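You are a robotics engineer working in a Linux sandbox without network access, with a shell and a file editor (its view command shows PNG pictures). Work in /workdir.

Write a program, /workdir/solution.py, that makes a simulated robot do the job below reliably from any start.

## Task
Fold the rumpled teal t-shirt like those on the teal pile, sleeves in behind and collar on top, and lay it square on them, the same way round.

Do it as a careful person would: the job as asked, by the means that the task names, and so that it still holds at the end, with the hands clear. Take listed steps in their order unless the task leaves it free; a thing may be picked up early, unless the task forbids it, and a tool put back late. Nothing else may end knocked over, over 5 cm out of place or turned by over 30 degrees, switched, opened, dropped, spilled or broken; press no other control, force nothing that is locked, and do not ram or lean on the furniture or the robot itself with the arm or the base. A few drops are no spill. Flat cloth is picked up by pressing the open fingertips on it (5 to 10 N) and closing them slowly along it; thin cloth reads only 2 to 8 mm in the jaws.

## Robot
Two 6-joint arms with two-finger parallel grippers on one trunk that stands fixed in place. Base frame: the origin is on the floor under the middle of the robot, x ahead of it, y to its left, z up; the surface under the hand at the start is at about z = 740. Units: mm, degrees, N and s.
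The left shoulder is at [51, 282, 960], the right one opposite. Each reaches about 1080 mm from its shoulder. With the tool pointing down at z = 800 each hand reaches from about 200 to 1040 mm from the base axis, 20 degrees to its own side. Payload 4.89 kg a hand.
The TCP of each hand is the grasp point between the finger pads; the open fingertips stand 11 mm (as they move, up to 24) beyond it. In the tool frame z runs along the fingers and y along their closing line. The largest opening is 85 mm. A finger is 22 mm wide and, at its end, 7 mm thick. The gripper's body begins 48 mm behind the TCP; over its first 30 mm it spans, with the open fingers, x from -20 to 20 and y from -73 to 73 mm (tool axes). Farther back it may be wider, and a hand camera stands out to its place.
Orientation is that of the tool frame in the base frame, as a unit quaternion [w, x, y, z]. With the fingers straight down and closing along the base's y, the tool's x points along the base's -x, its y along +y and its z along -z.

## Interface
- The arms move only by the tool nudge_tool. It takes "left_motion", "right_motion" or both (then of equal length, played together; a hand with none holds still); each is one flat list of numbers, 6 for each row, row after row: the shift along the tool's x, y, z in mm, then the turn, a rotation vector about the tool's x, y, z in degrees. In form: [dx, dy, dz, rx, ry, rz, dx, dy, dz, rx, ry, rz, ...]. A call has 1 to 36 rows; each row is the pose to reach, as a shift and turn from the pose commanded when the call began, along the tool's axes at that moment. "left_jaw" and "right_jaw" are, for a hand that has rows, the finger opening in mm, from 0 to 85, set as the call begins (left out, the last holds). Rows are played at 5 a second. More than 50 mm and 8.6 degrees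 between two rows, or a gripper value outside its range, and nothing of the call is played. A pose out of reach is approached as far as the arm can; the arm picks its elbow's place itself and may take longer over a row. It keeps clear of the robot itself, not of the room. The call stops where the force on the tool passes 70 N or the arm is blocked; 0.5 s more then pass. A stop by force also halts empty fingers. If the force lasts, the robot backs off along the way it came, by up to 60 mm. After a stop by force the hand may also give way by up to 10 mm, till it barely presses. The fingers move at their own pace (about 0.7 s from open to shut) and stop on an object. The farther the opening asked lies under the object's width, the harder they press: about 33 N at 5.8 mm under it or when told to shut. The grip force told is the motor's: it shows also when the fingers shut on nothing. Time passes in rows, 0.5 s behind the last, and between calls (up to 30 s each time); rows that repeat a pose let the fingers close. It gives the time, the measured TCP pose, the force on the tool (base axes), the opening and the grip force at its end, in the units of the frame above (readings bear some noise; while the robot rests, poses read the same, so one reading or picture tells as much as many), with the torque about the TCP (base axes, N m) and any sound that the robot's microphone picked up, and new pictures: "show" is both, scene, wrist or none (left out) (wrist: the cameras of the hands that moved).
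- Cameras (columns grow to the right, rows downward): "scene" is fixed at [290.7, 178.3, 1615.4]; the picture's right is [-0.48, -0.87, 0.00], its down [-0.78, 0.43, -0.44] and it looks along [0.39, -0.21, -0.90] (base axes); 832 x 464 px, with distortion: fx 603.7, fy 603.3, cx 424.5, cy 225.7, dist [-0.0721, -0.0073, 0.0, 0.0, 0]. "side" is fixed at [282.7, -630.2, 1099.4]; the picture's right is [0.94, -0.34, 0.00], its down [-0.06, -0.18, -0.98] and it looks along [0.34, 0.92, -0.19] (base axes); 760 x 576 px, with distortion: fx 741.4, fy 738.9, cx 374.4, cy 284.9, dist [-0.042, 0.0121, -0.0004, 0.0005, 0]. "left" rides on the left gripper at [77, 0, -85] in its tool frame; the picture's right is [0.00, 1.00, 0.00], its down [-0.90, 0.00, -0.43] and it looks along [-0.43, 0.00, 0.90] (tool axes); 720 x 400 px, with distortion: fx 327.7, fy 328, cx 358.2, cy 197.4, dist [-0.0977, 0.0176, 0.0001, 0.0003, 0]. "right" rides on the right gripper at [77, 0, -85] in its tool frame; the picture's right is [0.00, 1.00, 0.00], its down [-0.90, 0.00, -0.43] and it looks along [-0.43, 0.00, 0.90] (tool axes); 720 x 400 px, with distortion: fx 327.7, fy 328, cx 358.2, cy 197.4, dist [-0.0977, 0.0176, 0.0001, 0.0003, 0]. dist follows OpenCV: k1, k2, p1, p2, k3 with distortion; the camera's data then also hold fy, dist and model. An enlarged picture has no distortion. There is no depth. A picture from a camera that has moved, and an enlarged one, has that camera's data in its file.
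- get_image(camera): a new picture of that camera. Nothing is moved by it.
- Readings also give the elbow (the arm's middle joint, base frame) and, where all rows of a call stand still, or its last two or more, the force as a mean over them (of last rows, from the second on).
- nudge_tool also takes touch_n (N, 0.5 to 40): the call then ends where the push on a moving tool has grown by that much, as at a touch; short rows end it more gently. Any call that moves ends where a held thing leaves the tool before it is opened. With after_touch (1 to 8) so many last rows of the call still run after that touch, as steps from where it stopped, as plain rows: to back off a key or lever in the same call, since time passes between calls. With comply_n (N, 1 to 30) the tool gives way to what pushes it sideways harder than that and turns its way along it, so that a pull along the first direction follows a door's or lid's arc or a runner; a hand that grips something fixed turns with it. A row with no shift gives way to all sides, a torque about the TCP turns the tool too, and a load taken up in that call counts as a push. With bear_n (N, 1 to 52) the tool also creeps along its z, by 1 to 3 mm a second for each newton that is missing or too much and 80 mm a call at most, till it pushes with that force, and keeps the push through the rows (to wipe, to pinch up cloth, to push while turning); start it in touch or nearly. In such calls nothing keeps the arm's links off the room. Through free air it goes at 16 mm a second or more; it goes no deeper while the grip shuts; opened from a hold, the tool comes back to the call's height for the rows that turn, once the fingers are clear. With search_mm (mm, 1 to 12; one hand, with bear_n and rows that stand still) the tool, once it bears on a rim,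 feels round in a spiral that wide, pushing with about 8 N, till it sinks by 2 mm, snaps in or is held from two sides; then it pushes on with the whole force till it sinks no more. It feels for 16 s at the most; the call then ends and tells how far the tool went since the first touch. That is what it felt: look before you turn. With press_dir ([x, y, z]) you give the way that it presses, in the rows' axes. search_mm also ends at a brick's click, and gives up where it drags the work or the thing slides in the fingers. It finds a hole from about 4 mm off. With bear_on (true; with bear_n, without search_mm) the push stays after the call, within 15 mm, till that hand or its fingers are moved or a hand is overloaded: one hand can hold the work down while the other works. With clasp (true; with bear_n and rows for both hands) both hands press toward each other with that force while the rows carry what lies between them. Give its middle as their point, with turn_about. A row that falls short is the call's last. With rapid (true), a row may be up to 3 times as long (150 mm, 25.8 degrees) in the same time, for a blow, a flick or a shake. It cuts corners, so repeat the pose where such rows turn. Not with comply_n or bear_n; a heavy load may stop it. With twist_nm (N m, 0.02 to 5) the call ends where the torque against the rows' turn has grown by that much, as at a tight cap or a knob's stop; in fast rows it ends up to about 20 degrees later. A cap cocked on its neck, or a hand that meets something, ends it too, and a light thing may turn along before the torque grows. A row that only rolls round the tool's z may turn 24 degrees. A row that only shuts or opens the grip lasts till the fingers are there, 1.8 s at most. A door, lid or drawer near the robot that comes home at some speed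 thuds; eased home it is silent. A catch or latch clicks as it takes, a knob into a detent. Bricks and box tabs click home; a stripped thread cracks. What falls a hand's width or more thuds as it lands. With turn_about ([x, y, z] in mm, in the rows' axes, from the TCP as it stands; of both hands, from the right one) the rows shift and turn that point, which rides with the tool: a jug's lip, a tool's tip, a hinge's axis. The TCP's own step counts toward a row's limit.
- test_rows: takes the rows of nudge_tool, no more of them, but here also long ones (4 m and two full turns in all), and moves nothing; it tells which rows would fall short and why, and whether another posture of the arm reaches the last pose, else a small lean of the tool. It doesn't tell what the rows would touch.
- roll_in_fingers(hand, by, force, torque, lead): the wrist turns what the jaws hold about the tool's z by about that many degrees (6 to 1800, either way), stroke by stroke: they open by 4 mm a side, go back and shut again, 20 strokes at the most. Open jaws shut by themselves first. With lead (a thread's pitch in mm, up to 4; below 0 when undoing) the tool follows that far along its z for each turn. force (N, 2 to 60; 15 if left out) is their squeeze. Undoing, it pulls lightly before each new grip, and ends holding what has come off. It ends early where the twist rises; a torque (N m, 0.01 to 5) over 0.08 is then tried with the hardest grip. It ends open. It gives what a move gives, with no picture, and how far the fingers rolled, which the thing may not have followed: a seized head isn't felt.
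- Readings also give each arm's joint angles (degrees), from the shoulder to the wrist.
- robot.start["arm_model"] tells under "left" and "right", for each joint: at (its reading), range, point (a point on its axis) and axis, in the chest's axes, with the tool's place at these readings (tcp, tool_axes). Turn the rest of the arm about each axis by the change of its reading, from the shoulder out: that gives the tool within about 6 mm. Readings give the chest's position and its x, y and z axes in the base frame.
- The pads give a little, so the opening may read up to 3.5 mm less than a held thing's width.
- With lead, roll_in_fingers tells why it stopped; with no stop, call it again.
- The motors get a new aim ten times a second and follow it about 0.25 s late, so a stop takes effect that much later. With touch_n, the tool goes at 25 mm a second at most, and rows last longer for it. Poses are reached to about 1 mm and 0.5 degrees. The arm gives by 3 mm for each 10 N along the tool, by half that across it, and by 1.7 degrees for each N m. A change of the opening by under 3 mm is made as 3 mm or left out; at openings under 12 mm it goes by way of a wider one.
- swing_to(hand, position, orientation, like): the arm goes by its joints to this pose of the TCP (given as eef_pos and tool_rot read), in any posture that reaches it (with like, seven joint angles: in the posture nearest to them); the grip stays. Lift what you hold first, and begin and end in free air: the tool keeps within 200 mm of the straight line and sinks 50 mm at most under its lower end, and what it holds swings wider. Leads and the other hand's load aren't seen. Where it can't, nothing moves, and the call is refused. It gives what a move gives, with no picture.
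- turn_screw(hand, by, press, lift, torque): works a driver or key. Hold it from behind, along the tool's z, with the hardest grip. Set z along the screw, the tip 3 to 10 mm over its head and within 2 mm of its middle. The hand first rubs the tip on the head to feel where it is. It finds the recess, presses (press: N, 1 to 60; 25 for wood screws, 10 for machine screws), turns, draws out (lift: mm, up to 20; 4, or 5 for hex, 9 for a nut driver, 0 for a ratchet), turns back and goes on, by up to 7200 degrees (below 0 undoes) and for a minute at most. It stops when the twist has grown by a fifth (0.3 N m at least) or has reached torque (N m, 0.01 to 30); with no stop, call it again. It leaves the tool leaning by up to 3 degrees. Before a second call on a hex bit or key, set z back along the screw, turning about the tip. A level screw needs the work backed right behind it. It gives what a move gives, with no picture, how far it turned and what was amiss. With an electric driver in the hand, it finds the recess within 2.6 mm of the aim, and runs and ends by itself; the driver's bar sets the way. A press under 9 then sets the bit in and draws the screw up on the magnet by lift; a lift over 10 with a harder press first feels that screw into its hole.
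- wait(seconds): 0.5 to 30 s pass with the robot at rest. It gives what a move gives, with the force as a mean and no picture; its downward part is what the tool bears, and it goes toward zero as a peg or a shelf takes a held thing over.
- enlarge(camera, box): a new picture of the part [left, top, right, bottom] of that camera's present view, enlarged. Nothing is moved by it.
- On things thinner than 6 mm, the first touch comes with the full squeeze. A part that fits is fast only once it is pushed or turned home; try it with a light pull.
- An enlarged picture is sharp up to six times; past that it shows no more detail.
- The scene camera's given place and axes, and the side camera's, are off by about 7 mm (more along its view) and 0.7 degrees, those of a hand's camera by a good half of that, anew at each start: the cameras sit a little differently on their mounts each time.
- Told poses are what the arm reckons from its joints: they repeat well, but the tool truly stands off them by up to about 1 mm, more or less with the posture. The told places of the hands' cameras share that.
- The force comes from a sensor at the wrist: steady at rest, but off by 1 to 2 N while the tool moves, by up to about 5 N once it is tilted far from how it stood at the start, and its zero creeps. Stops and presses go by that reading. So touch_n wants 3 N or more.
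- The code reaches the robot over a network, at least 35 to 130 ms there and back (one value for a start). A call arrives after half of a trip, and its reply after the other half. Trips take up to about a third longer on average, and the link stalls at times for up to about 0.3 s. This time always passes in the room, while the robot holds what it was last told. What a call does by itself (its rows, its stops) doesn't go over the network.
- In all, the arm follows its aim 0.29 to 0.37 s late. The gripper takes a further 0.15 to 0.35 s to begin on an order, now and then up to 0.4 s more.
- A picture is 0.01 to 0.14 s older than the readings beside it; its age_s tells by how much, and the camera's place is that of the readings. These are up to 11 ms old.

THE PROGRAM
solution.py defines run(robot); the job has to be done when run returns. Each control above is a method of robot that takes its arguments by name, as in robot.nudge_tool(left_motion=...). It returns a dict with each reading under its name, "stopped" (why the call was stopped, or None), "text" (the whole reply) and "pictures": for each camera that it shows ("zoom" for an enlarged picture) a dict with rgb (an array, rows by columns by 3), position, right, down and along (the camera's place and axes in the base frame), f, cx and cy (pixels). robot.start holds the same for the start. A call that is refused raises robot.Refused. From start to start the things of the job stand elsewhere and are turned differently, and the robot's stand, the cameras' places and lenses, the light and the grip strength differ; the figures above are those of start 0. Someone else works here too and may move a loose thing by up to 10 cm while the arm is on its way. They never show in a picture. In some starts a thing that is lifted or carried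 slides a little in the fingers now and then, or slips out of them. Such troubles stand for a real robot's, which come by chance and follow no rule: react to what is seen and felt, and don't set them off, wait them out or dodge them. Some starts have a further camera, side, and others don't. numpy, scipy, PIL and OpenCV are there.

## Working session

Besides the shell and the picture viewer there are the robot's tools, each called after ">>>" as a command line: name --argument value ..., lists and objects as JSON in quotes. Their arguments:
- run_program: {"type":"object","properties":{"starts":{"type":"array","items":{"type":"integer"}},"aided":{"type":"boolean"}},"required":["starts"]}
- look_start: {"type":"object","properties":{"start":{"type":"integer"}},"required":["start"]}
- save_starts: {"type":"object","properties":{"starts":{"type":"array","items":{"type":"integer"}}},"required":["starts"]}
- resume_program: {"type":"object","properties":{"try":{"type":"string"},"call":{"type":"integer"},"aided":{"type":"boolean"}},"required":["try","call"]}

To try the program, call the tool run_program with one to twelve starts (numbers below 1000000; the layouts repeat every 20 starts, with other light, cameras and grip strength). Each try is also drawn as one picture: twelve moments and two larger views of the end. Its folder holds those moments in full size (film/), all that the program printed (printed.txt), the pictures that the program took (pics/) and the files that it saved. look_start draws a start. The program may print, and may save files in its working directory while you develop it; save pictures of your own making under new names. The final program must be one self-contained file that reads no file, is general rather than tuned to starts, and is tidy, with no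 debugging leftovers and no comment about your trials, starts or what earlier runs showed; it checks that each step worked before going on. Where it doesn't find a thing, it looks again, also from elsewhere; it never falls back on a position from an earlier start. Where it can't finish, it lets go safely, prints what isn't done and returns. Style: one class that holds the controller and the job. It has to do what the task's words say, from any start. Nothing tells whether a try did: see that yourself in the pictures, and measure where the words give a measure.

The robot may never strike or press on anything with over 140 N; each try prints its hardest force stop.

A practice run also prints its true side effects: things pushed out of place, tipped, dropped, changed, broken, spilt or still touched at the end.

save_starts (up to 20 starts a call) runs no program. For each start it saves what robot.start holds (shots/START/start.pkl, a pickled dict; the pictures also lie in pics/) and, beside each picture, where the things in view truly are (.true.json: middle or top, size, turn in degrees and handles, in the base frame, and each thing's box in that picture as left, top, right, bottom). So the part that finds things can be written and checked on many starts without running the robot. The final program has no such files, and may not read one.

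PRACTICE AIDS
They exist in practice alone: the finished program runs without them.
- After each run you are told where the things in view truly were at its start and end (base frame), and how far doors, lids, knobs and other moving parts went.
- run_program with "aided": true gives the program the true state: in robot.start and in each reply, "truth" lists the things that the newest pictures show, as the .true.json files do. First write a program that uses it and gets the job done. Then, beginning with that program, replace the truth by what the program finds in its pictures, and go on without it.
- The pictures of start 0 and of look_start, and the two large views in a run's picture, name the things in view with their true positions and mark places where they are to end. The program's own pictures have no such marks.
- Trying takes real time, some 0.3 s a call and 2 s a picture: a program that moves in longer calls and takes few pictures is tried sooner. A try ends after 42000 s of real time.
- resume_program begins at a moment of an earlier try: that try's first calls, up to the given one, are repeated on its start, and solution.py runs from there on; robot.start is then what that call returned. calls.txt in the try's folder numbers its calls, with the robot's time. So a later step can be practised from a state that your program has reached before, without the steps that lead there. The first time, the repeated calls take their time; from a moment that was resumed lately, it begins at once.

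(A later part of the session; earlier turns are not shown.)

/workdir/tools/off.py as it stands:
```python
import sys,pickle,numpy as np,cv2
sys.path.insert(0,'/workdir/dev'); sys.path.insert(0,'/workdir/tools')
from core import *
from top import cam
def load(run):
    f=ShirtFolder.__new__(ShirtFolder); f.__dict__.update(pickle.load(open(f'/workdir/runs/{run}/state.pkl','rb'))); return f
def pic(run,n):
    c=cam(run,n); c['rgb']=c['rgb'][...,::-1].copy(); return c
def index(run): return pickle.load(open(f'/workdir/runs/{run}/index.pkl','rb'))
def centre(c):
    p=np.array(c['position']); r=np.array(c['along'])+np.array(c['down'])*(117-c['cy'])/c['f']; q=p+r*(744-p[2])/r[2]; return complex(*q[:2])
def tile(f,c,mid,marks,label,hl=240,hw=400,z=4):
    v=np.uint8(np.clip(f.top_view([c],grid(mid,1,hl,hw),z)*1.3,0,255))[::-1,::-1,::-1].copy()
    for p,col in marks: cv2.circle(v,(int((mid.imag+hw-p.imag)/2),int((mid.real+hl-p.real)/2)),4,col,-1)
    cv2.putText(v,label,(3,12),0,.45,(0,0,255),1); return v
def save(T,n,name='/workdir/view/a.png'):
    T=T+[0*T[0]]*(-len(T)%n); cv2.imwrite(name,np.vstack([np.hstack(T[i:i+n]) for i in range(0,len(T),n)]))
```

>>> run_program --starts '[160,161,162,163,164,165,166,167,168,170,173,177]' --aided true

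```text
start 160: the program ran to its end; ended at 380 s after 252 calls; force stops 0; side effects: none; picture: runs/014_start160/film.png
truly, at the start (base frame, mm): teal t-shirt middle [675.0, -2.0, 779.0], its own corners (two of the hem, then the upper outer ends) [[587.0, 97.0, 742.0], [644.0, 37.0, 742.0], [631.0, -55.0, 741.0], [664.0, 143.0, 741.0]], the middle of its top edge [776.0, -69.0, 742.0], 14% lying open; folded teal t-shirt middle [650.0, 386.0, 769.0], turned -89.0 degrees; folded teal t-shirt middle [656.0, 378.0, 749.0], turned -91.0 degrees; orange remover bottle middle [730.0, -470.0, 790.0], turned -90.0 degrees; yellow cloth middle [528.0, -504.0, 762.0], its own corners [[473.0, -500.0, 741.0], [504.0, -613.0, 741.0], [477.0, -513.0, 794.0], [563.0, -360.0, 741.0]], 26% lying open
truly, at the end (base frame, mm): teal t-shirt middle [639.0, 369.0, 793.0], its own corners (two of the hem, then the upper outer ends) [[737.0, 347.0, 784.0], [755.0, 287.0, 789.0], [648.0, 323.0, 805.0], [703.0, 291.0, 780.0]], the middle of its top edge [832.0, 380.0, 781.0], 28% lying open; yellow cloth middle [527.0, -502.0, 761.0], its own corners [[473.0, -500.0, 741.0], [504.0, -613.0, 741.0], [477.0, -513.0, 792.0], [545.0, -356.0, 741.0]], 26% lying open
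Beginning again: again
The shirt lies folded on the pile.
heap tail T798 T744 hem T480 down half T383 L363/257 pile B w9.7/10.1 flaws0.5/0.5/0.5/0.3/0.7 t177 flaws0.5/0.6/0.4/0.4/0.8 frompile tail T772 T697 hem T459 down half T377 L372/262 pile D w7.9/7.6 flaws0.6/0.8/0.5/0.4/0.9 t377 end 380 15632

start 161: the program ran to its end; ended at 422 s after 267 calls; force stops 0; side effects: shirt is still touched; picture: runs/014_start161/film.png
truly, at the start (base frame, mm): teal t-shirt middle [564.0, 389.0, 779.0], its own corners (two of the hem, then the upper outer ends) [[443.0, 443.0, 742.0], [519.0, 412.0, 742.0], [546.0, 323.0, 741.0], [494.0, 517.0, 741.0]], the middle of its top edge [684.0, 370.0, 742.0], 14% lying open; orange remover bottle middle [680.0, -120.0, 790.0], turned -90.0 degrees; yellow cloth middle [478.0, -154.0, 762.0], its own corners [[423.0, -150.0, 741.0], [454.0, -263.0, 741.0], [427.0, -163.0, 794.0], [513.0, -9.0, 741.0]], 26% lying open; green tape roll middle [612.0, -155.0, 749.0], turned -90.0 degrees; red dust blower middle [600.0, -245.0, 800.0], turned -90.0 degrees; blue spray bottle middle [680.0, -250.0, 799.0], turned -90.0 degrees
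truly, at the end (base frame, mm): teal t-shirt middle [604.0, 144.0, 751.0], its own corners (two of the hem, then the upper outer ends) [[380.0, 214.0, 750.0], [759.0, 151.0, 741.0], [817.0, 120.0, 741.0], [419.0, 186.0, 757.0]], the middle of its top edge [634.0, 323.0, 742.0], 45% lying open; orange remover bottle middle [680.0, -120.0, 790.0], turned -90.0 degrees; yellow cloth middle [479.0, -153.0, 761.0], its own corners [[423.0, -149.0, 741.0], [454.0, -263.0, 741.0], [427.0, -162.0, 794.0], [511.0, -7.0, 740.0]], 26% lying open
Setback: the pile is not back in its place
Beginning again: its print is creased or hidden; it lies askew; again
Setback: the right hand fell short
time up 421
heap tail T787 T741 hem T471 down half T377 L343/254 slide-250 pile D w5.2/8.5 w7.2/7.9 flaws1.4/0.5/1.2/0.4/0.9 t211 slide250 slide28 slide27 !the pile is not back in its  frompile tail !the right hand fell short tail T792 T619 hem T481 down half T392 end 421 16179

start 162: the program ran to its end; ended at 334 s after 219 calls; force stops 0; side effects: shirt is still touched; picture: runs/014_start162/film.png
truly, at the start (base frame, mm): teal t-shirt middle [393.0, -30.0, 779.0], its own corners (two of the hem, then the upper outer ends) [[285.0, 47.0, 742.0], [354.0, 2.0, 742.0], [362.0, -92.0, 741.0], [350.0, 109.0, 741.0]], the middle of its top edge [506.0, -72.0, 742.0], 14% lying open; folded teal t-shirt middle [450.0, 386.0, 769.0], turned -89.0 degrees; folded teal t-shirt middle [456.0, 378.0, 749.0], turned -91.0 degrees; orange remover bottle middle [530.0, -470.0, 790.0], turned -90.0 degrees
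truly, at the end (base frame, mm): teal t-shirt middle [488.0, -44.0, 762.0], its own corners (two of the hem, then the upper outer ends) [[304.0, 140.0, 873.0], [306.0, -293.0, 875.0], [657.0, -287.0, 756.0], [600.0, 176.0, 741.0]], the middle of its top edge [749.0, -40.0, 742.0], 60% lying open; yellow cloth middle [329.0, -503.0, 761.0], its own corners [[273.0, -498.0, 741.0], [304.0, -613.0, 741.0], [278.0, -511.0, 793.0], [360.0, -357.0, 741.0]], 26% lying open; green tape roll middle [462.0, -505.0, 749.0], turned -90.0 degrees; orange remover bottle middle [530.0, -470.0, 790.0], turned -90.0 degrees; folded teal t-shirt middle [450.0, 386.0, 769.0], turned -89.0 degrees; folded teal t-shirt middle [456.0, 378.0, 749.0], turned -91.0 degrees; red dust blower middle [450.0, -595.0, 800.0], turned -90.0 degrees; blue spray bottle middle [530.0, -600.0, 799.0], turned -90.0 degrees
Beginning again: again
time up 333
heap tail T814 T694 hem T445 down half T393 L369/260 pile B w8.1/7.5 flaws0.5/0.7/0.4/0.4/0.8 t183 frompile tail T759 tail T765 T584 hem T455 down end 333 16117

start 163: the program ran to its end; ended at 382 s after 226 calls; force stops 0; side effects: shirt is still touched; picture: runs/014_start163/film.png
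truly, at the start (base frame, mm): teal t-shirt middle [743.0, 203.0, 779.0], its own corners (two of the hem, then the upper outer ends) [[617.0, 242.0, 742.0], [696.0, 220.0, 742.0], [733.0, 134.0, 741.0], [659.0, 321.0, 741.0]], the middle of its top edge [864.0, 198.0, 742.0], 14% lying open; yellow cloth middle [628.0, -304.0, 762.0], its own corners [[573.0, -300.0, 741.0], [604.0, -413.0, 741.0], [577.0, -314.0, 794.0], [663.0, -160.0, 741.0]], 26% lying open; folded teal t-shirt middle [750.0, 586.0, 769.0], turned -89.0 degrees; folded teal t-shirt middle [756.0, 578.0, 749.0], turned -91.0 degrees; green tape roll middle [762.0, -305.0, 749.0], turned -90.0 degrees; orange remover bottle middle [830.0, -270.0, 790.0], turned -90.0 degrees; red dust blower middle [750.0, -395.0, 800.0], turned -90.0 degrees
truly, at the end (base frame, mm): teal t-shirt middle [597.0, 125.0, 1225.0], its own corners (two of the hem, then the upper outer ends) [[613.0, 434.0, 1439.0], [558.0, 227.0, 1076.0], [538.0, -152.0, 1431.0], [598.0, 259.0, 932.0]], the middle of its top edge [578.0, -78.0, 1097.0], 19% lying open
Setback: stopped in row 1 (right hand): the held thing left the tool; the commanded pose is now the measured one
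Beginning again: its print is creased or hidden; again
time up 382
heap tail T794 T706 hem !stopped in row 1 (right hand tail T784 T712 hem T477 down half T379 L360/258 slide-180 pile D w6.0/10.3 w11.3/10.3 flaws1.2/0.6/0.8/0.5/0.4 t305 slide173 frompile tail end 382 16049

start 164: the program ran to its end; ended at 357 s after 227 calls; force stops 0; side effects: shirt is still touched; picture: runs/014_start164/film.png
truly, at the start (base frame, mm): teal t-shirt middle [526.0, 4.0, 779.0], its own corners (two of the hem, then the upper outer ends) [[439.0, 105.0, 742.0], [495.0, 44.0, 742.0], [480.0, -48.0, 741.0], [518.0, 149.0, 741.0]], the middle of its top edge [626.0, -65.0, 742.0], 14% lying open; folded teal t-shirt middle [550.0, 386.0, 769.0], turned -89.0 degrees; folded teal t-shirt middle [556.0, 378.0, 749.0], turned -91.0 degrees; orange remover bottle middle [630.0, -470.0, 790.0], turned -90.0 degrees; green tape roll middle [562.0, -505.0, 749.0], turned -90.0 degrees
truly, at the end (base frame, mm): teal t-shirt middle [534.0, 377.0, 795.0], its own corners (two of the hem, then the upper outer ends) [[661.0, 398.0, 782.0], [651.0, 337.0, 785.0], [607.0, 430.0, 792.0], [595.0, 309.0, 780.0]], the middle of its top edge [716.0, 393.0, 781.0], 26% lying open; folded teal t-shirt middle [550.0, 386.0, 769.0], turned -89.0 degrees; folded teal t-shirt middle [556.0, 378.0, 749.0], turned -91.0 degrees
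Beginning again: again
time up 357
heap tail T786 T720 hem T462 down half T407 L362/259 pile B w6.8/8.1 flaws0.4/0.5/0.1/0.2/0.8 t178 frompile tail T765 T593 hem T496 down half T418 L362/254 pile D w7.3/8.1 end 357 16213

start 165: the program ran to its end; ended at 348 s after 229 calls; force stops 0; side effects: none; picture: runs/014_start165/film.png
truly, at the start (base frame, mm): teal t-shirt middle [593.0, -7.0, 779.0], its own corners (two of the hem, then the upper outer ends) [[461.0, 0.0, 742.0], [543.0, -2.0, 742.0], [600.0, -76.0, 741.0], [482.0, 87.0, 741.0]], the middle of its top edge [712.0, 17.0, 742.0], 14% lying open; folded teal t-shirt middle [650.0, 386.0, 769.0], turned -89.0 degrees; folded teal t-shirt middle [656.0, 378.0, 749.0], turned -91.0 degrees
truly, at the end (base frame, mm): teal t-shirt middle [639.0, 380.0, 795.0], its own corners (two of the hem, then the upper outer ends) [[731.0, 322.0, 782.0], [692.0, 283.0, 792.0], [676.0, 415.0, 796.0], [689.0, 324.0, 781.0]], the middle of its top edge [819.0, 398.0, 781.0], 28% lying open; folded teal t-shirt middle [650.0, 386.0, 769.0], turned -89.0 degrees; folded teal t-shirt middle [656.0, 378.0, 749.0], turned -91.0 degrees
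time up 348
heap tail T785 T585 T790 T548 T779 T682 hem T635 T714 hem T470 down half T411 L350/239 pile D w7.5/7.5 end 348 16061

start 166: the program ran to its end; ended at 394 s after 239 calls; force stops 0; side effects: shirt is still touched; picture: runs/014_start166/film.png
truly, at the start (base frame, mm): teal t-shirt middle [604.0, 124.0, 779.0], its own corners (two of the hem, then the upper outer ends) [[478.0, 164.0, 742.0], [557.0, 142.0, 742.0], [593.0, 56.0, 741.0], [521.0, 243.0, 741.0]], the middle of its top edge [725.0, 118.0, 742.0], 14% lying open; folded teal t-shirt middle [700.0, 536.0, 769.0], turned -89.0 degrees; folded teal t-shirt middle [706.0, 528.0, 749.0], turned -91.0 degrees
truly, at the end (base frame, mm): teal t-shirt middle [535.0, 64.0, 1281.0], its own corners (two of the hem, then the upper outer ends) [[512.0, 297.0, 939.0], [556.0, -157.0, 958.0], [526.0, -287.0, 1427.0], [486.0, 415.0, 1430.0]], the middle of its top edge [515.0, 62.0, 1317.0], 10% lying open
Setback: stopped in row 13 (right hand): the held thing left the tool; the commanded pose is now the measured one
Beginning again: a part sticks out; again
time up 394
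heap tail T813 T730 hem !stopped in row 13 (right han tail T783 T724 hem T468 down half T385 L365/262 slide-80 pile B w7.5/8.8 flaws0.7/0.3/0.4/0.5/1.3 t291 slide81 frompile tail T790 T718 end 394 16035

start 167: the program ran to its end; ended at 375 s after 245 calls; force stops 0; side effects: shirt is still touched; picture: runs/014_start167/film.png
truly, at the start (base frame, mm): teal t-shirt middle [582.0, -16.0, 779.0], its own corners (two of the hem, then the upper outer ends) [[453.0, 16.0, 742.0], [534.0, -1.0, 742.0], [575.0, -85.0, 741.0], [491.0, 97.0, 741.0]], the middle of its top edge [703.0, -14.0, 742.0], 14% lying open; orange remover bottle middle [730.0, -470.0, 790.0], turned -90.0 degrees; folded teal t-shirt middle [650.0, 386.0, 769.0], turned -89.0 degrees; folded teal t-shirt middle [656.0, 378.0, 749.0], turned -91.0 degrees; green tape roll middle [662.0, -505.0, 749.0], turned -90.0 degrees; blue spray bottle middle [730.0, -600.0, 799.0], turned -90.0 degrees; red dust blower middle [650.0, -595.0, 800.0], turned -90.0 degrees; yellow cloth middle [528.0, -504.0, 762.0], its own corners [[473.0, -500.0, 741.0], [504.0, -613.0, 741.0], [477.0, -513.0, 794.0], [563.0, -360.0, 741.0]], 26% lying open
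truly, at the end (base frame, mm): teal t-shirt middle [635.0, 383.0, 795.0], its own corners (two of the hem, then the upper outer ends) [[744.0, 343.0, 781.0], [703.0, 291.0, 806.0], [679.0, 427.0, 789.0], [683.0, 315.0, 780.0]], the middle of its top edge [812.0, 394.0, 781.0], 26% lying open; folded teal t-shirt middle [650.0, 386.0, 769.0], turned -89.0 degrees; folded teal t-shirt middle [656.0, 378.0, 749.0], turned -91.0 degrees
Beginning again: again
time up 374
heap tail T792 T741 hem T470 down half T403 L374/261 pile D w7.6/7.6 flaws0.5/0.8/0.2/0.5/0.7 t177 flaws0.4/0.9/0.4/0.5/0.7 frompile tail T806 T739 hem T465 down half T415 L352/249 pile B w7.3/6.7 end 374 16091

start 168: the program ran to its end; ended at 362 s after 229 calls; force stops 0; side effects: shirt is still touched; picture: runs/014_start168/film.png
truly, at the start (base frame, mm): teal t-shirt middle [603.0, -21.0, 779.0], its own corners (two of the hem, then the upper outer ends) [[510.0, 73.0, 742.0], [570.0, 16.0, 742.0], [561.0, -77.0, 741.0], [585.0, 123.0, 741.0]], the middle of its top edge [708.0, -83.0, 742.0], 14% lying open; folded teal t-shirt middle [650.0, 386.0, 769.0], turned -89.0 degrees; folded teal t-shirt middle [656.0, 378.0, 749.0], turned -91.0 degrees; orange remover bottle middle [730.0, -470.0, 790.0], turned -90.0 degrees; green tape roll middle [662.0, -505.0, 749.0], turned -90.0 degrees; yellow cloth middle [528.0, -504.0, 762.0], its own corners [[473.0, -500.0, 741.0], [504.0, -613.0, 741.0], [477.0, -513.0, 794.0], [563.0, -360.0, 741.0]], 26% lying open
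truly, at the end (base frame, mm): teal t-shirt middle [660.0, 249.0, 1103.0], its own corners (two of the hem, then the upper outer ends) [[748.0, 217.0, 876.0], [770.0, 239.0, 1229.0], [755.0, 223.0, 1099.0], [700.0, 270.0, 797.0]], the middle of its top edge [843.0, 250.0, 1131.0], 8% lying open
Beginning again: its print is creased or hidden; it lies askew; again
time up 361
heap tail T815 T733 hem T498 down half T411 L342/252 pile B w4.8/7.2 w10.8/7.2 flaws1.1/0.5/1.7/0.8/0.9 t198 frompile tail T776 T719 hem T458 down half T401 L362/251 pile D w8.8/8.5 end 361 16131

start 170: the program ran to its end; ended at 383 s after 236 calls; force stops 0; side effects: none; picture: runs/014_start170/film.png
truly, at the start (base frame, mm): teal t-shirt middle [718.0, -35.0, 779.0], its own corners (two of the hem, then the upper outer ends) [[596.0, 17.0, 742.0], [673.0, -13.0, 742.0], [700.0, -102.0, 741.0], [646.0, 91.0, 741.0]], the middle of its top edge [838.0, -52.0, 742.0], 14% lying open; folded teal t-shirt middle [800.0, 386.0, 769.0], turned -89.0 degrees; folded teal t-shirt middle [806.0, 378.0, 749.0], turned -91.0 degrees; yellow cloth middle [678.0, -504.0, 762.0], its own corners [[623.0, -500.0, 741.0], [654.0, -613.0, 741.0], [627.0, -514.0, 794.0], [713.0, -360.0, 741.0]], 26% lying open
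truly, at the end (base frame, mm): teal t-shirt middle [719.0, -80.0, 749.0], its own corners (two of the hem, then the upper outer ends) [[510.0, 106.0, 729.0], [560.0, -294.0, 754.0], [862.0, -340.0, 748.0], [843.0, 159.0, 741.0]], the middle of its top edge [971.0, -76.0, 742.0], 62% lying open; yellow cloth middle [678.0, -503.0, 761.0], its own corners [[623.0, -500.0, 741.0], [654.0, -613.0, 741.0], [627.0, -513.0, 794.0], [705.0, -358.0, 741.0]], 26% lying open; green tape roll middle [812.0, -505.0, 749.0], turned -90.0 degrees; folded teal t-shirt middle [800.0, 386.0, 769.0], turned -89.0 degrees; orange remover bottle middle [880.0, -470.0, 790.0], turned -90.0 degrees; folded teal t-shirt middle [806.0, 378.0, 749.0], turned -91.0 degrees; red dust blower middle [800.0, -595.0, 800.0], turned -90.0 degrees
Beginning again: a part sticks out; again
Setback: the shirt lies out of reach
time up 382
heap tail T799 T720 hem T471 down half T402 L343/237 pile D w7.2/5.3 flaws0.5/0.4/0.4/0.3/1.3 t193 frompile tail T679 !the shirt lies out of reach heap tail T804 T695 hem T462 down end 382 16024

start 173: the program ran to its end; ended at 421 s after 269 calls; force stops 0; side effects: none; picture: runs/014_start173/film.png
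truly, at the start (base frame, mm): teal t-shirt middle [659.0, 101.0, 779.0], its own corners (two of the hem, then the upper outer ends) [[537.0, 151.0, 742.0], [614.0, 123.0, 742.0], [643.0, 34.0, 741.0], [586.0, 227.0, 741.0]], the middle of its top edge [780.0, 85.0, 742.0], 14% lying open; folded teal t-shirt middle [750.0, 486.0, 769.0], turned -89.0 degrees; folded teal t-shirt middle [756.0, 478.0, 749.0], turned -91.0 degrees; yellow cloth middle [628.0, -404.0, 762.0], its own corners [[573.0, -400.0, 741.0], [604.0, -513.0, 741.0], [577.0, -414.0, 794.0], [663.0, -260.0, 741.0]], 26% lying open
truly, at the end (base frame, mm): teal t-shirt middle [727.0, 473.0, 794.0], its own corners (two of the hem, then the upper outer ends) [[835.0, 466.0, 784.0], [809.0, 418.0, 793.0], [736.0, 399.0, 790.0], [805.0, 408.0, 780.0]], the middle of its top edge [916.0, 486.0, 782.0], 27% lying open; folded teal t-shirt middle [750.0, 481.0, 769.0], turned -88.0 degrees; folded teal t-shirt middle [757.0, 493.0, 749.0], turned -91.0 degrees
Beginning again: a part sticks out; again
time up 420
heap tail T802 T711 hem T481 down half T385 L364/259 slide-65 pile B w8.0/8.4 flaws0.4/0.6/0.3/0.6/1.1 t201 slide66 frompile tail T786 T712 hem T473 down half T388 L363/262 slide-70 pile D w7.6/8.0 flaws0.9/0.6/0.1/0.2/0.7 t409 slide68 end 420 16010

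start 177: the program ran to its end; ended at 488 s after 321 calls; force stops 0; side effects: none; picture: runs/014_start177/film.png
truly, at the start (base frame, mm): teal t-shirt middle [741.0, 40.0, 779.0], its own corners (two of the hem, then the upper outer ends) [[612.0, 67.0, 742.0], [693.0, 53.0, 742.0], [737.0, -30.0, 741.0], [646.0, 150.0, 741.0]], the middle of its top edge [862.0, 46.0, 742.0], 14% lying open; folded teal t-shirt middle [750.0, 436.0, 769.0], turned -89.0 degrees; folded teal t-shirt middle [756.0, 428.0, 749.0], turned -91.0 degrees; yellow cloth middle [628.0, -454.0, 762.0], its own corners [[573.0, -450.0, 741.0], [604.0, -563.0, 741.0], [577.0, -464.0, 794.0], [663.0, -310.0, 741.0]], 26% lying open
truly, at the end (base frame, mm): teal t-shirt middle [739.0, 398.0, 793.0], its own corners (two of the hem, then the upper outer ends) [[866.0, 479.0, 782.0], [786.0, 305.0, 804.0], [736.0, 342.0, 796.0], [827.0, 408.0, 780.0]], the middle of its top edge [864.0, 372.0, 781.0], 27% lying open
Setback: the pile is not back in its place
Beginning again: it lies askew; again
Setback: the left hand holds no cloth
Setback: the pile is not back in its place
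Beginning again: the left hand holds no cloth
Setback: stopped in row 7 (left hand): the arm was blocked (forearm on something outside); the commanded pose is now the measured one
Setback: the pile is not back in its place
Beginning again: stopped in row 7 (left hand): the arm was blocked (forearm on something outside); the commanded pose is now the measured one
Setback: stopped in row 7 (left hand): the arm was blocked (forearm on something outside); the commanded pose is now the measured one
Setback: stopped in row 3 (left hand): the arm was blocked; the commanded pose is now the measured one
Setback: the pile is not back in its place
Beginning again: stopped in row 7 (left hand): the arm was blocked (forearm on something outside); the commanded pose is now the measured one
Setback: stopped in row 7 (left hand): the arm was blocked (forearm on something outside); the commanded pose is now the measured one
Setback: the pile is not back in its place
Beginning again: stopped in row 7 (left hand): the arm was blocked (forearm on something outside); the commanded pose is now the measured one
Not done: stopped in row 7 (left hand): the arm was blocked (forearm on something outside); the commanded pose is now the measured one; the pile is not back in its place
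heap tail T801 T735 hem T463 down half T383 L357/256 slide-25 pile D w4.7/9.8 w10.5/9.4 flaws1.0/0.7/1.4/0.4/0.7 t206 slide25 slide84 slide82 !the pile is not back in its  frompile !the left hand holds no cloth slide82 slide81 slide81 !the pile is not back in its  heap !stopped in row 7 (left hand) slide81 slide81 slide80 heap !stopped in row 7 (left hand) !stopped in row 3 (left hand) slide79 slide80 slide80 heap slide81 slide79 slide80 end 488 12525
```

```bash
cd /workdir; python3 tools/ends.py 014; python3 tools/insp.py '014_*' | cut -c5-125; python3 tools/finals.py '014_*' | grep " O "
```

```text
start160 far near fold collar  128/ 6  144/ 4  175/ 6  172/14 sc 0.95 tilt -1.5 let  -65   1 crease 0.026 0.081 181 143
start160 far near fold collar  128/ 6  143/ 4  171/ 4  173/15 sc 0.95 tilt -2.0 let  -63   3 crease 0.024 0.074 181 143
start160 far near fold collar  125/ 2  142/10  168/14  179/10 sc 0.94 tilt -2.5 let  -64   6 crease 0.022 0.066 181 143
start161 far near fold collar  128/14  140/10  166/ 8  156/16 sc 0.88 tilt -5.5 let  -76  -8 crease 0.031 0.096 178 141
start162 far near fold collar  126/10  146/ 2  169/ 8  170/18 sc 0.96 tilt -1.5 let  -66   6 crease 0.027 0.080 179 142
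start163 far near fold collar  136/ 4  148/ 4  172/ 4  152/ 9 sc 0.90 tilt -3.0 let  -68  -7 crease 0.043 0.145 177 141
start164 far near fold collar  128/ 6  135/10  176/ 6  165/15 sc 0.96 tilt -0.5 let  -76   7 crease 0.027 0.082 179 142
start166 far near fold collar  133/18  141/ 4  177/11  158/19 sc 0.94 tilt  2.0 let  -75  -2 crease 0.039 0.096 179 142
start167 far near fold collar  128/ 4  136/ 8  174/ 4  171/14 sc 0.96 tilt -1.5 let  -66   3 crease 0.026 0.081 178 141
start167 far near fold collar  128/ 4  137/ 6  174/ 2  171/14 sc 0.96 tilt -2.0 let  -64   3 crease 0.024 0.073 178 141
start168 far near fold collar  130/14  144/12  163/ 4  153/12 sc 0.90 tilt -8.0 let  -67  -6 crease 0.032 0.089 177 141
start170 far near fold collar  127/20  136/ 8  168/ 4  164/14 sc 0.95 tilt -2.0 let  -57   6 crease 0.036 0.111 178 141
start173 far near fold collar  138/15  132/ 2  167/ 6  157/16 sc 0.95 tilt -2.0 let  -67   5 crease 0.037 0.094 177 140
start173 far near fold collar  129/ 2  131/ 2  176/ 6  159/14 sc 0.92 tilt  0.5 let  -78   9 crease 0.030 0.086 177 140
start177 far near fold collar  136/ 8  145/ 6  168/ 6  158/10 sc 0.91 tilt -6.5 let  -62 -12 crease 0.026 0.077 180 143
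160 O  152,-146 179,114 -172,116 -175,-131 neck 176,-1 hem 84,-17 59,-99 sl 25,31 37,-77 top 840.0 length 363
160 O  152,-145 178,114 -175,119 -174,-131 neck 176,0 hem 84,-17 57,-99 sl 25,31 37,-77 top 825.0 length 363
160 O  156,-150 182,102 -176,119 -166,-124 neck 185,-5 hem 90,-37 107,-97 sl 0,-60 55,-93 top 822.0 length 372
161 O  149,146 -158,119 -167,-131 140,-145 neck 159,-24 hem 151,70 17,-94 sl -9,-40 75,-35 top 835.0 length 343
162 O  146,-140 174,128 -172,98 -170,-128 neck 177,5 hem 100,-34 117,-94 sl 42,27 36,-67 top 825.0 length 370
163 O  108,-151 164,130 -164,128 -169,-143 neck 113,-16 hem 100,17 52,-119 sl 13,11 65,-48 top 830.0 length 360
164 O  153,-141 170,132 -169,121 -178,-126 neck 171,-2 hem 101,2 117,-63 sl 58,45 35,-75 top 821.0 length 363
166 O  156,-132 150,135 -168,145 -172,-131 neck 165,2 hem 61,4 44,-102 sl 28,35 6,-60 top 841.0 length 365
167 O  153,-129 175,121 -173,115 -177,-125 neck 177,0 hem 100,4 100,-50 sl 62,49 60,-76 top 826.0 length 374
167 O  153,-129 175,121 -172,118 -178,-125 neck 177,0 hem 100,4 100,-50 sl 61,49 60,-76 top 820.0 length 374
168 O  131,119 -131,111 -163,-130 138,-159 neck 154,-25 hem 148,80 79,-92 sl -25,-97 80,-24 top 837.0 length 342
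170 O  148,-146 170,118 -147,128 -162,-119 neck 171,-2 hem 70,-44 66,-83 sl 58,53 58,-73 top 835.0 length 344
173 O  153,-134 149,139 -154,143 -173,-124 neck 165,-1 hem 71,17 53,-95 sl 44,52 27,-52 top 849.0 length 365
173 O  145,-129 159,131 -177,118 -179,-131 neck 166,1 hem 85,-17 57,-65 sl -16,-83 54,-74 top 825.0 length 364
177 O  122,-154 174,128 -124,142 -173,-133 neck 122,-27 hem 129,40 32,-115 sl -7,-83 87,-33 top 834.0 length 357
```

View /workdir/view/a.png

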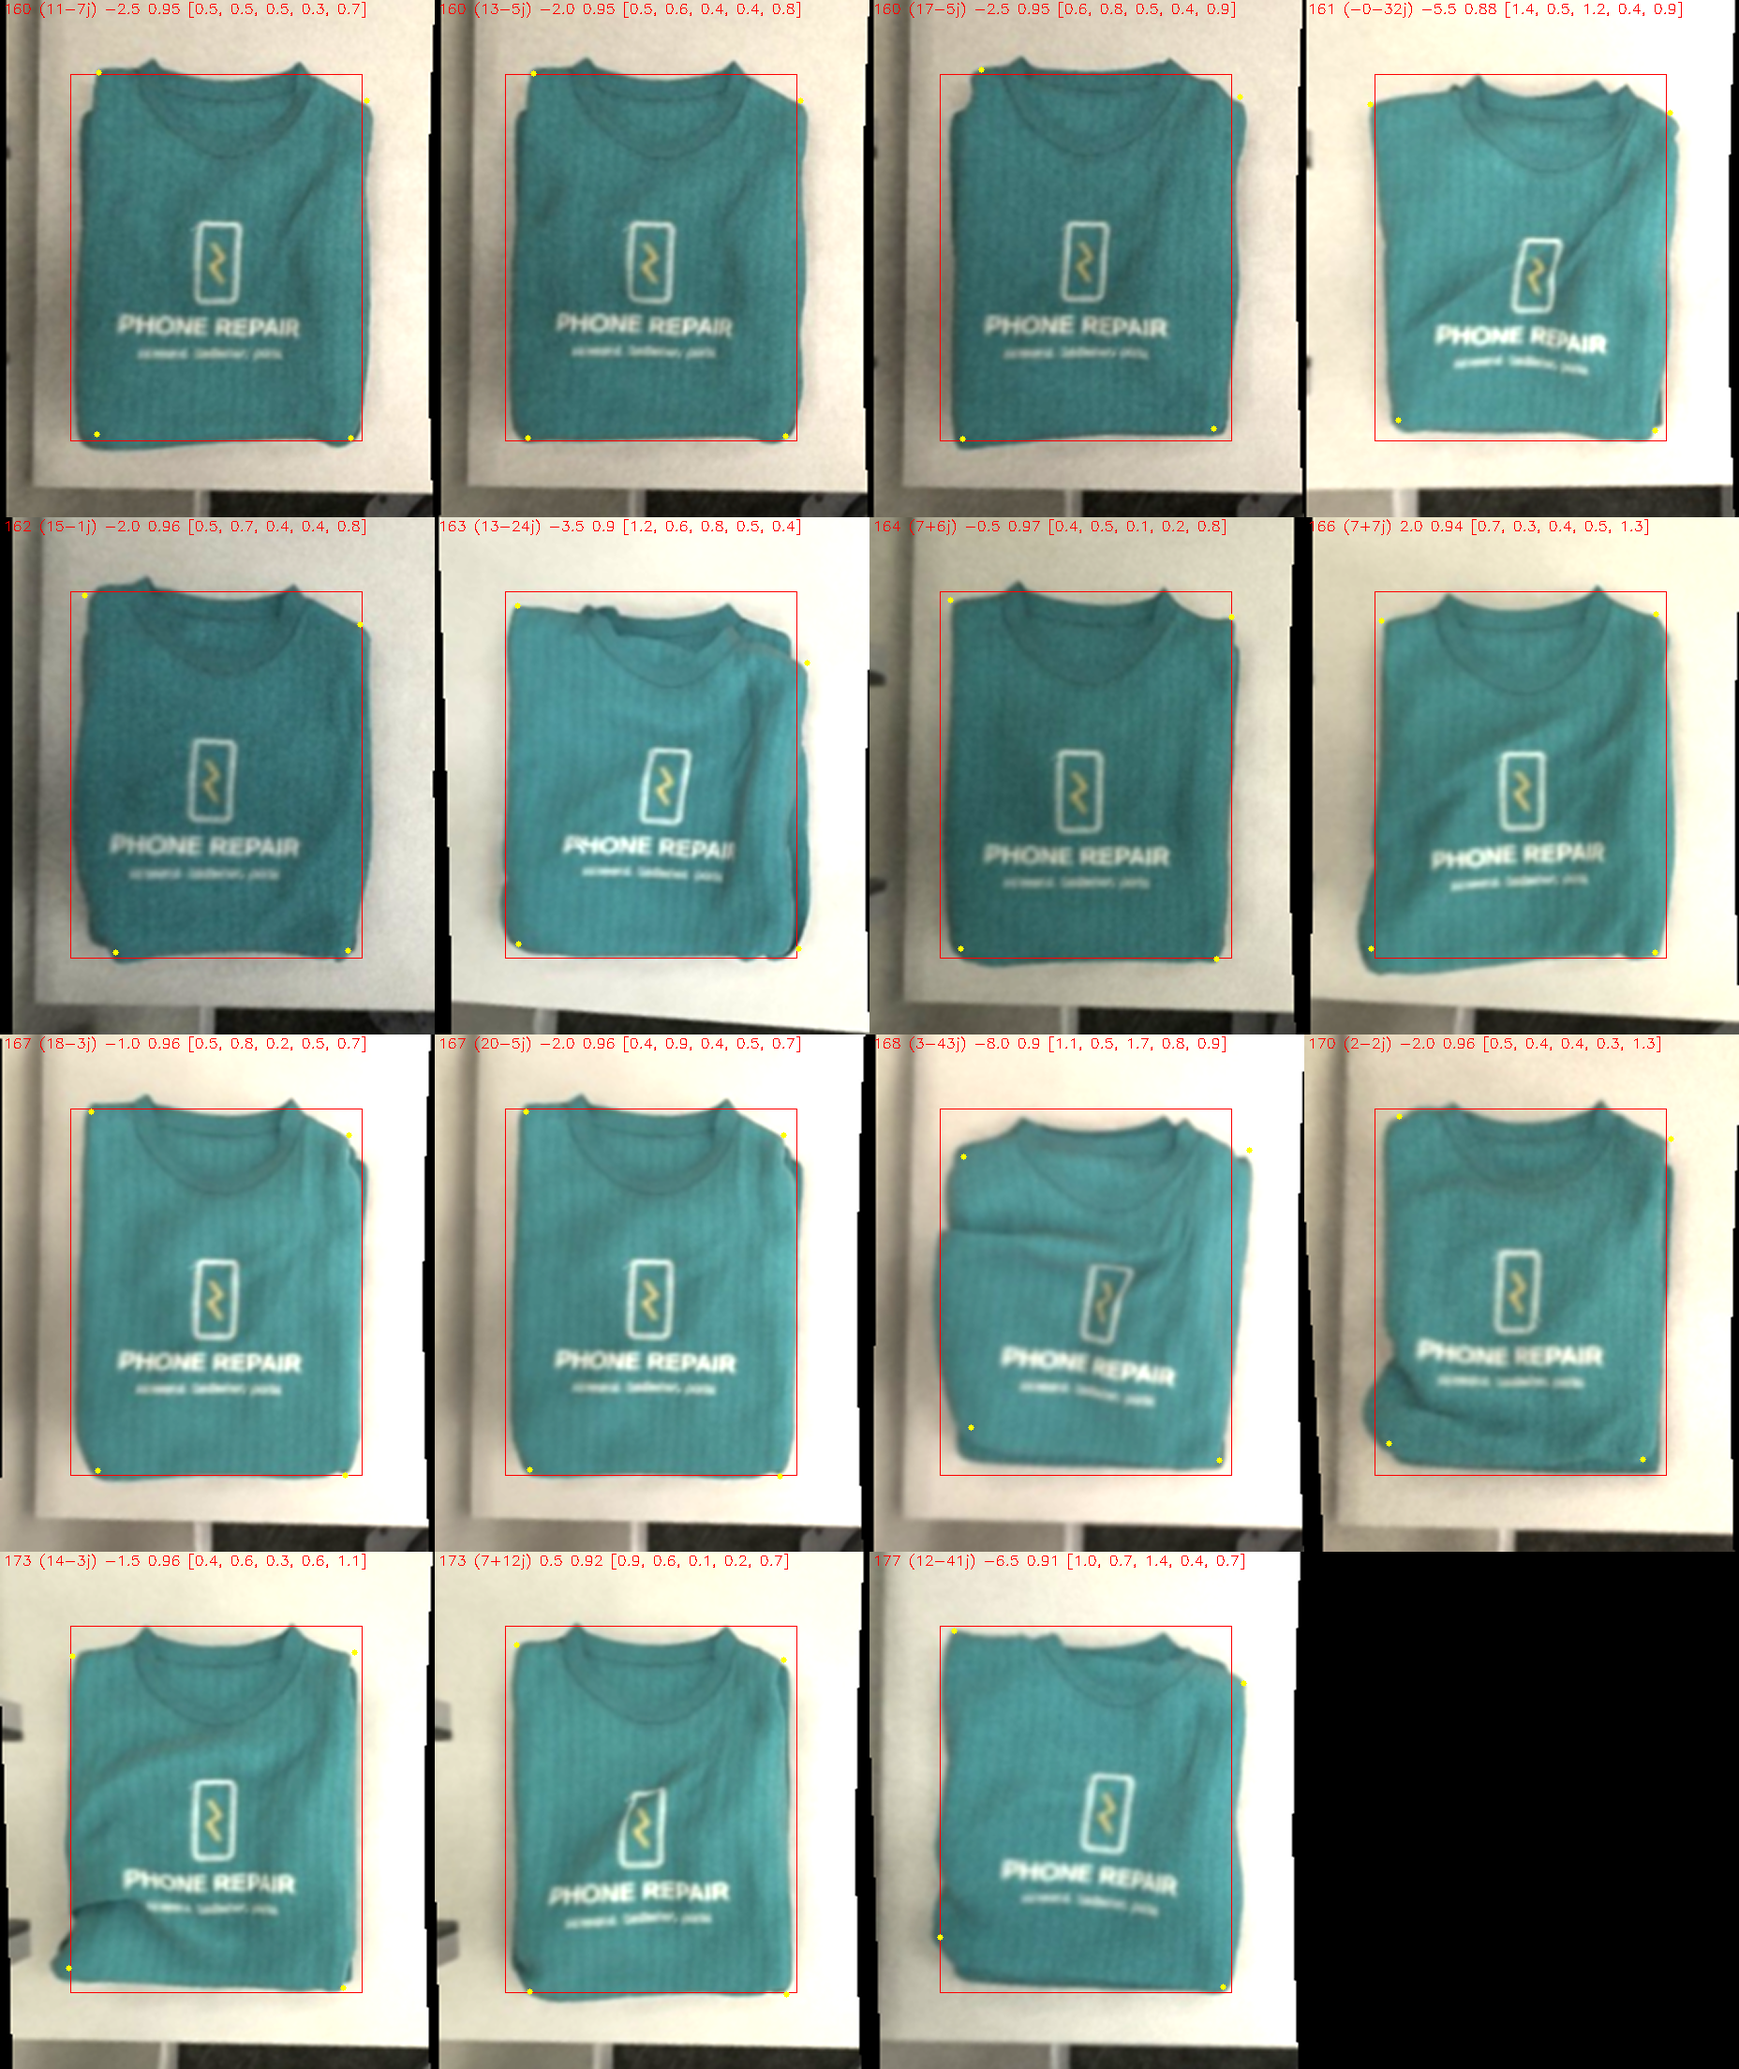

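```bash
cd /workdir; grep -n "STORY\|pile seen\|slide_pile\|TROUBLE\|OFFSET\|match" runs/014_start177/log.txt | sed -n '/slide-25/,$p' | cut -c1-190 | sed 's/attempt\///; s/put_pile_back\/slide_pile/pb/; s/try_to\///g; s/ R\[.*\] w[0-9.]*//' | head -60; python3 - <<'EOF'
import pickle
for r in ('177','161'):
    st,calls=pickle.load(open(f'/workdir/runs/014_start{r}/calls.pkl','rb')); last=None
    for i,(n,k,o) in enumerate(calls):
        p=[(t['centre'],t.get('turn')) for t in o.get('truth') or [] if t['name'].startswith('folded')]
        if p and p!=last: print(r,i,round(o.get('t',0)),p); last=p
EOF
```

```text
170:[105|5872|151.4]    STORY slide-25
171:[106|5880|153.7] bring_pile_near/slide_pile L[736, 556, 849] F[0, 0, -1] w84.6 
172:[107|5901|159.7] bring_pile_near/slide_pile L[736, 626, 764] F[0, -1, 0] w84.6 
173:[108|5910|161.2] bring_pile_near/slide_pile L[736, 575, 764] F[-1, 2, 2] w84.6 
174:[111|5923|163.2] bring_pile_near/slide_pile/try_to L[737, 598, 939] F[-1, 0, 0] w84.6 
175:[112|5929|164.9] bring_pile_near/slide_pile L[734, 601, 1001] F[0, 0, -1] w84.6 
177:[114|5938|167.3]    match (659+407j) 0.7 1.0
178:[114|5938|167.3]    pile seen (744+408j) 0.7 1.0
180:[116|5947|169.3]    match (711-50j) 75.8 0.98
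182:[116|5947|169.3]    STORY pile
183:[116|5947|169.3]    STORY D
188:[119|6494|179.3]    STORY w4.7/9.8
196:[123|7547|191.0]    STORY w10.5/9.4
206:[134|8722|206.3]    match (682+395j) -5.8 0.91
207:[134|8722|206.3]    OFFSET (12-41j) -6.5 0.91 [1.0, 0.7, 1.4, 0.4, 0.7]
208:[134|8722|206.3]    STORY flaws1.0/0.7/1.4/0.4/0.7
209:[134|8722|206.3]    STORY t206
210:[134|8722|206.3]    STORY slide25
211:[135|8749|208.0] pb L[739, 295, 848] F[1, 0, -1] w85.0 
212:[136|9113|214.0] pb L[740, 225, 762] F[0, 0, 1] w85.0 
214:[137|9202|215.5] pb L[739, 276, 762] F[1, -1, 0] w85.0 
216:[140|9282|216.8] pb/try_to L[741, 251, 940] F[0, 0, -1] w85.0 
218:[141|9315|217.8] pb L[740, 251, 1001] F[0, 0, -1] w85.0 
221:[143|9322|220.0]    match (697+360j) -6.3 0.76
222:[143|9322|220.0]    pile seen (782+349j) -6.3 0.76
223:[143|9322|220.0]    STORY slide84
224:[144|9327|222.3] pb L[739, 235, 849] F[0, 0, -2] w85.0 
225:[145|9340|228.3] pb L[741, 166, 763] F[0, 0, -1] w85.0 
226:[146|9389|230.6] pb L[738, 276, 761] F[0, -1, -1] w85.0 
230:[149|9466|231.9] pb/try_to L[740, 250, 941] F[1, 0, -1] w85.0 
232:[150|9500|232.8] pb L[740, 251, 1000] F[2, 0, -2] w85.0 
234:[152|9510|235.0]    match (697+362j) -6.3 0.77
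235:[152|9510|235.0]    pile seen (782+351j) -6.3 0.77
236:[152|9510|235.0]    STORY slide82
237:[153|9517|237.4] pb L[740, 240, 848] F[0, 0, -1] w85.0 
238:[154|9532|243.5] pb L[740, 168, 762] F[0, 0, -1] w85.0 
239:[155|9579|245.8] pb L[739, 276, 762] F[0, -1, -1] w85.0 
241:[158|9645|246.9] pb/try_to L[739, 253, 940] F[0, 1, -2] w85.0 
243:[159|9674|247.8] pb L[740, 250, 1001] F[1, 0, -1] w85.0 
245:[161|9680|250.0]    match (697+362j) -6.3 0.77
246:[161|9680|250.0]    pile seen (782+351j) -6.3 0.77
247:[161|9680|250.0]    TROUBLE the pile is not back in its place
248:[163|9683|250.0]    STORY frompile
260:[170|9953|259.0]    TROUBLE the left hand holds no cloth
267:[176|10047|266.5]    STORY slide82
268:[177|10056|269.4] pb L[739, 241, 848] F[0, 0, -1] w85.0 
269:[178|10077|276.3] pb L[741, 167, 761] F[0, -1, 0] w85.0 
270:[179|10126|278.6] pb L[739, 276, 762] F[1, -1, 0] w85.0 
272:[182|10202|279.8] pb/try_to L[739, 252, 940] F[1, 0, -2] w85.0 
274:[183|10252|280.6] pb L[740, 251, 1001] F[0, 0, -1] w85.0 
276:[185|10261|282.9]    match (697+364j) -6.8 0.78
277:[185|10261|282.9]    pile seen (781+353j) -6.8 0.78
278:[185|10261|282.9]    STORY slide81
279:[186|10267|285.2] pb L[742, 240, 849] F[1, 0, -1] w85.0 
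280:[187|10284|291.3] pb L[740, 169, 762] F[1, 0, 0] w85.0 
281:[188|10360|293.4] pb L[740, 276, 762] F[0, 0, -1] w85.0 
283:[191|10478|294.6] pb/try_to L[741, 251, 939] F[1, 0, -1] w85.0 
285:[192|10522|295.4] pb L[739, 251, 1001] F[0, 0, -1] w85.0 
287:[194|10530|297.7]    match (697+364j) -6.8 0.78
288:[194|10530|297.7]    pile seen (781+353j) -6.8 0.78
177 5 12 [([750.0, 436.0, 769.0], None), ([756.0, 428.0, 749.0], None)]
177 6 16 [([756.0, 428.0, 749.0], None), ([750.0, 436.0, 769.0], None)]
177 7 18 [([750.0, 436.0, 769.0], None), ([756.0, 428.0, 749.0], None)]
177 19 38 [([756.0, 428.0, 749.0], None), ([750.0, 436.0, 769.0], None)]
177 36 71 [([750.0, 436.0, 769.0], None), ([756.0, 428.0, 749.0], None)]
177 40 77 [([756.0, 428.0, 749.0], None), ([750.0, 436.0, 769.0], None)]
177 50 95 [([750.0, 436.0, 769.0], None), ([756.0, 428.0, 749.0], None)]
177 55 104 [([756.0, 428.0, 749.0], None), ([750.0, 436.0, 769.0], None)]
177 60 116 [([750.0, 436.0, 769.0], None), ([756.0, 428.0, 749.0], None)]
177 68 130 [([756.0, 428.0, 749.0], None), ([750.0, 436.0, 769.0], None)]
177 81 154 [([750.0, 436.0, 769.0], None), ([756.0, 428.0, 749.0], None)]
177 83 161 [([748.0, 410.0, 769.0], None), ([754.0, 405.0, 749.0], None)]
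177 91 174 [([754.0, 405.0, 749.0], None), ([748.0, 410.0, 769.0], None)]
177 93 184 [([748.0, 410.0, 769.0], None), ([754.0, 405.0, 749.0], None)]
177 95 187 [([754.0, 405.0, 749.0], None), ([748.0, 410.0, 769.0], None)]
177 98 200 [([748.0, 410.0, 769.0], None), ([754.0, 405.0, 749.0], None)]
177 103 214 [([754.0, 405.0, 749.0], None), ([748.0, 410.0, 769.0], None)]
177 104 216 [([750.0, 436.0, 749.0], None), ([744.0, 439.0, 769.0], None)]
177 105 217 [([744.0, 439.0, 769.0], None), ([750.0, 436.0, 749.0], None)]
177 110 228 [([750.0, 436.0, 749.0], None), ([744.0, 439.0, 769.0], None)]
177 112 232 [([744.0, 439.0, 769.0], None), ([750.0, 436.0, 749.0], None)]
177 117 244 [([750.0, 436.0, 749.0], None), ([744.0, 439.0, 769.0], None)]
177 119 247 [([744.0, 439.0, 769.0], None), ([750.0, 436.0, 749.0], None)]
177 135 276 [([750.0, 436.0, 749.0], None), ([744.0, 439.0, 769.0], None)]
177 137 280 [([744.0, 439.0, 769.0], None), ([750.0, 436.0, 749.0], None)]
177 142 291 [([750.0, 436.0, 749.0], None), ([744.0, 439.0, 769.0], None)]
177 144 295 [([744.0, 439.0, 769.0], None), ([750.0, 436.0, 749.0], None)]
177 149 306 [([750.0, 436.0, 749.0], None), ([744.0, 439.0, 769.0], None)]
177 151 309 [([744.0, 439.0, 769.0], None), ([750.0, 436.0, 749.0], None)]
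177 163 335 [([750.0, 436.0, 749.0], None), ([744.0, 439.0, 769.0], None)]
177 165 338 [([744.0, 439.0, 769.0], None), ([750.0, 436.0, 749.0], None)]
177 170 350 [([750.0, 436.0, 749.0], None), ([744.0, 439.0, 769.0], None)]
177 172 354 [([744.0, 439.0, 769.0], None), ([750.0, 436.0, 749.0], None)]
177 177 366 [([750.0, 436.0, 749.0], None), ([744.0, 439.0, 769.0], None)]
177 179 369 [([744.0, 439.0, 769.0], None), ([750.0, 436.0, 749.0], None)]
177 188 387 [([750.0, 436.0, 749.0], None), ([744.0, 439.0, 769.0], None)]
177 190 390 [([744.0, 439.0, 769.0], None), ([750.0, 436.0, 749.0], None)]
177 195 403 [([750.0, 436.0, 749.0], None), ([744.0, 439.0, 769.0], None)]
177 197 406 [([744.0, 439.0, 769.0], None), ([750.0, 436.0, 749.0], None)]
177 202 419 [([750.0, 436.0, 749.0], None), ([744.0, 439.0, 769.0], None)]
177 204 422 [([744.0, 439.0, 769.0], None), ([750.0, 436.0, 749.0], None)]
177 216 448 [([750.0, 436.0, 749.0], None), ([744.0, 439.0, 769.0], None)]
177 218 452 [([744.0, 439.0, 769.0], None), ([750.0, 436.0, 749.0], None)]
177 223 465 [([750.0, 436.0, 749.0], None), ([744.0, 439.0, 769.0], None)]
177 225 468 [([744.0, 439.0, 769.0], None), ([750.0, 436.0, 749.0], None)]
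177 230 480 [([750.0, 436.0, 749.0], None), ([744.0, 439.0, 769.0], None)]
177 232 483 [([744.0, 439.0, 769.0], None), ([750.0, 436.0, 749.0], None)]
161 5 12 [([600.0, 736.0, 769.0], None), ([606.0, 728.0, 749.0], None)]
161 6 16 [([606.0, 728.0, 749.0], None), ([600.0, 736.0, 769.0], None)]
161 7 18 [([600.0, 736.0, 769.0], None), ([606.0, 728.0, 749.0], None)]
161 19 37 [([606.0, 728.0, 749.0], None), ([600.0, 736.0, 769.0], None)]
161 34 70 [([600.0, 736.0, 769.0], None), ([606.0, 728.0, 749.0], None)]
161 38 77 [([606.0, 728.0, 749.0], None), ([600.0, 736.0, 769.0], None)]
161 48 98 [([600.0, 736.0, 769.0], None), ([606.0, 728.0, 749.0], None)]
161 53 107 [([606.0, 728.0, 749.0], None), ([600.0, 736.0, 769.0], None)]
161 59 120 [([600.0, 736.0, 769.0], None), ([606.0, 728.0, 749.0], None)]
161 67 136 [([606.0, 728.0, 749.0], None), ([600.0, 736.0, 769.0], None)]
161 79 162 [([600.0, 736.0, 769.0], None), ([606.0, 728.0, 749.0], None)]
161 81 172 [([608.0, 494.0, 749.0], None), ([599.0, 484.0, 767.0], None)]
161 82 173 [([599.0, 484.0, 769.0], None), ([608.0, 494.0, 749.0], None)]
161 103 223 [([600.0, 734.0, 769.0], None), ([609.0, 736.0, 749.0], None)]
161 110 238 [([600.0, 735.0, 769.0], None), ([609.0, 737.0, 749.0], None)]
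```

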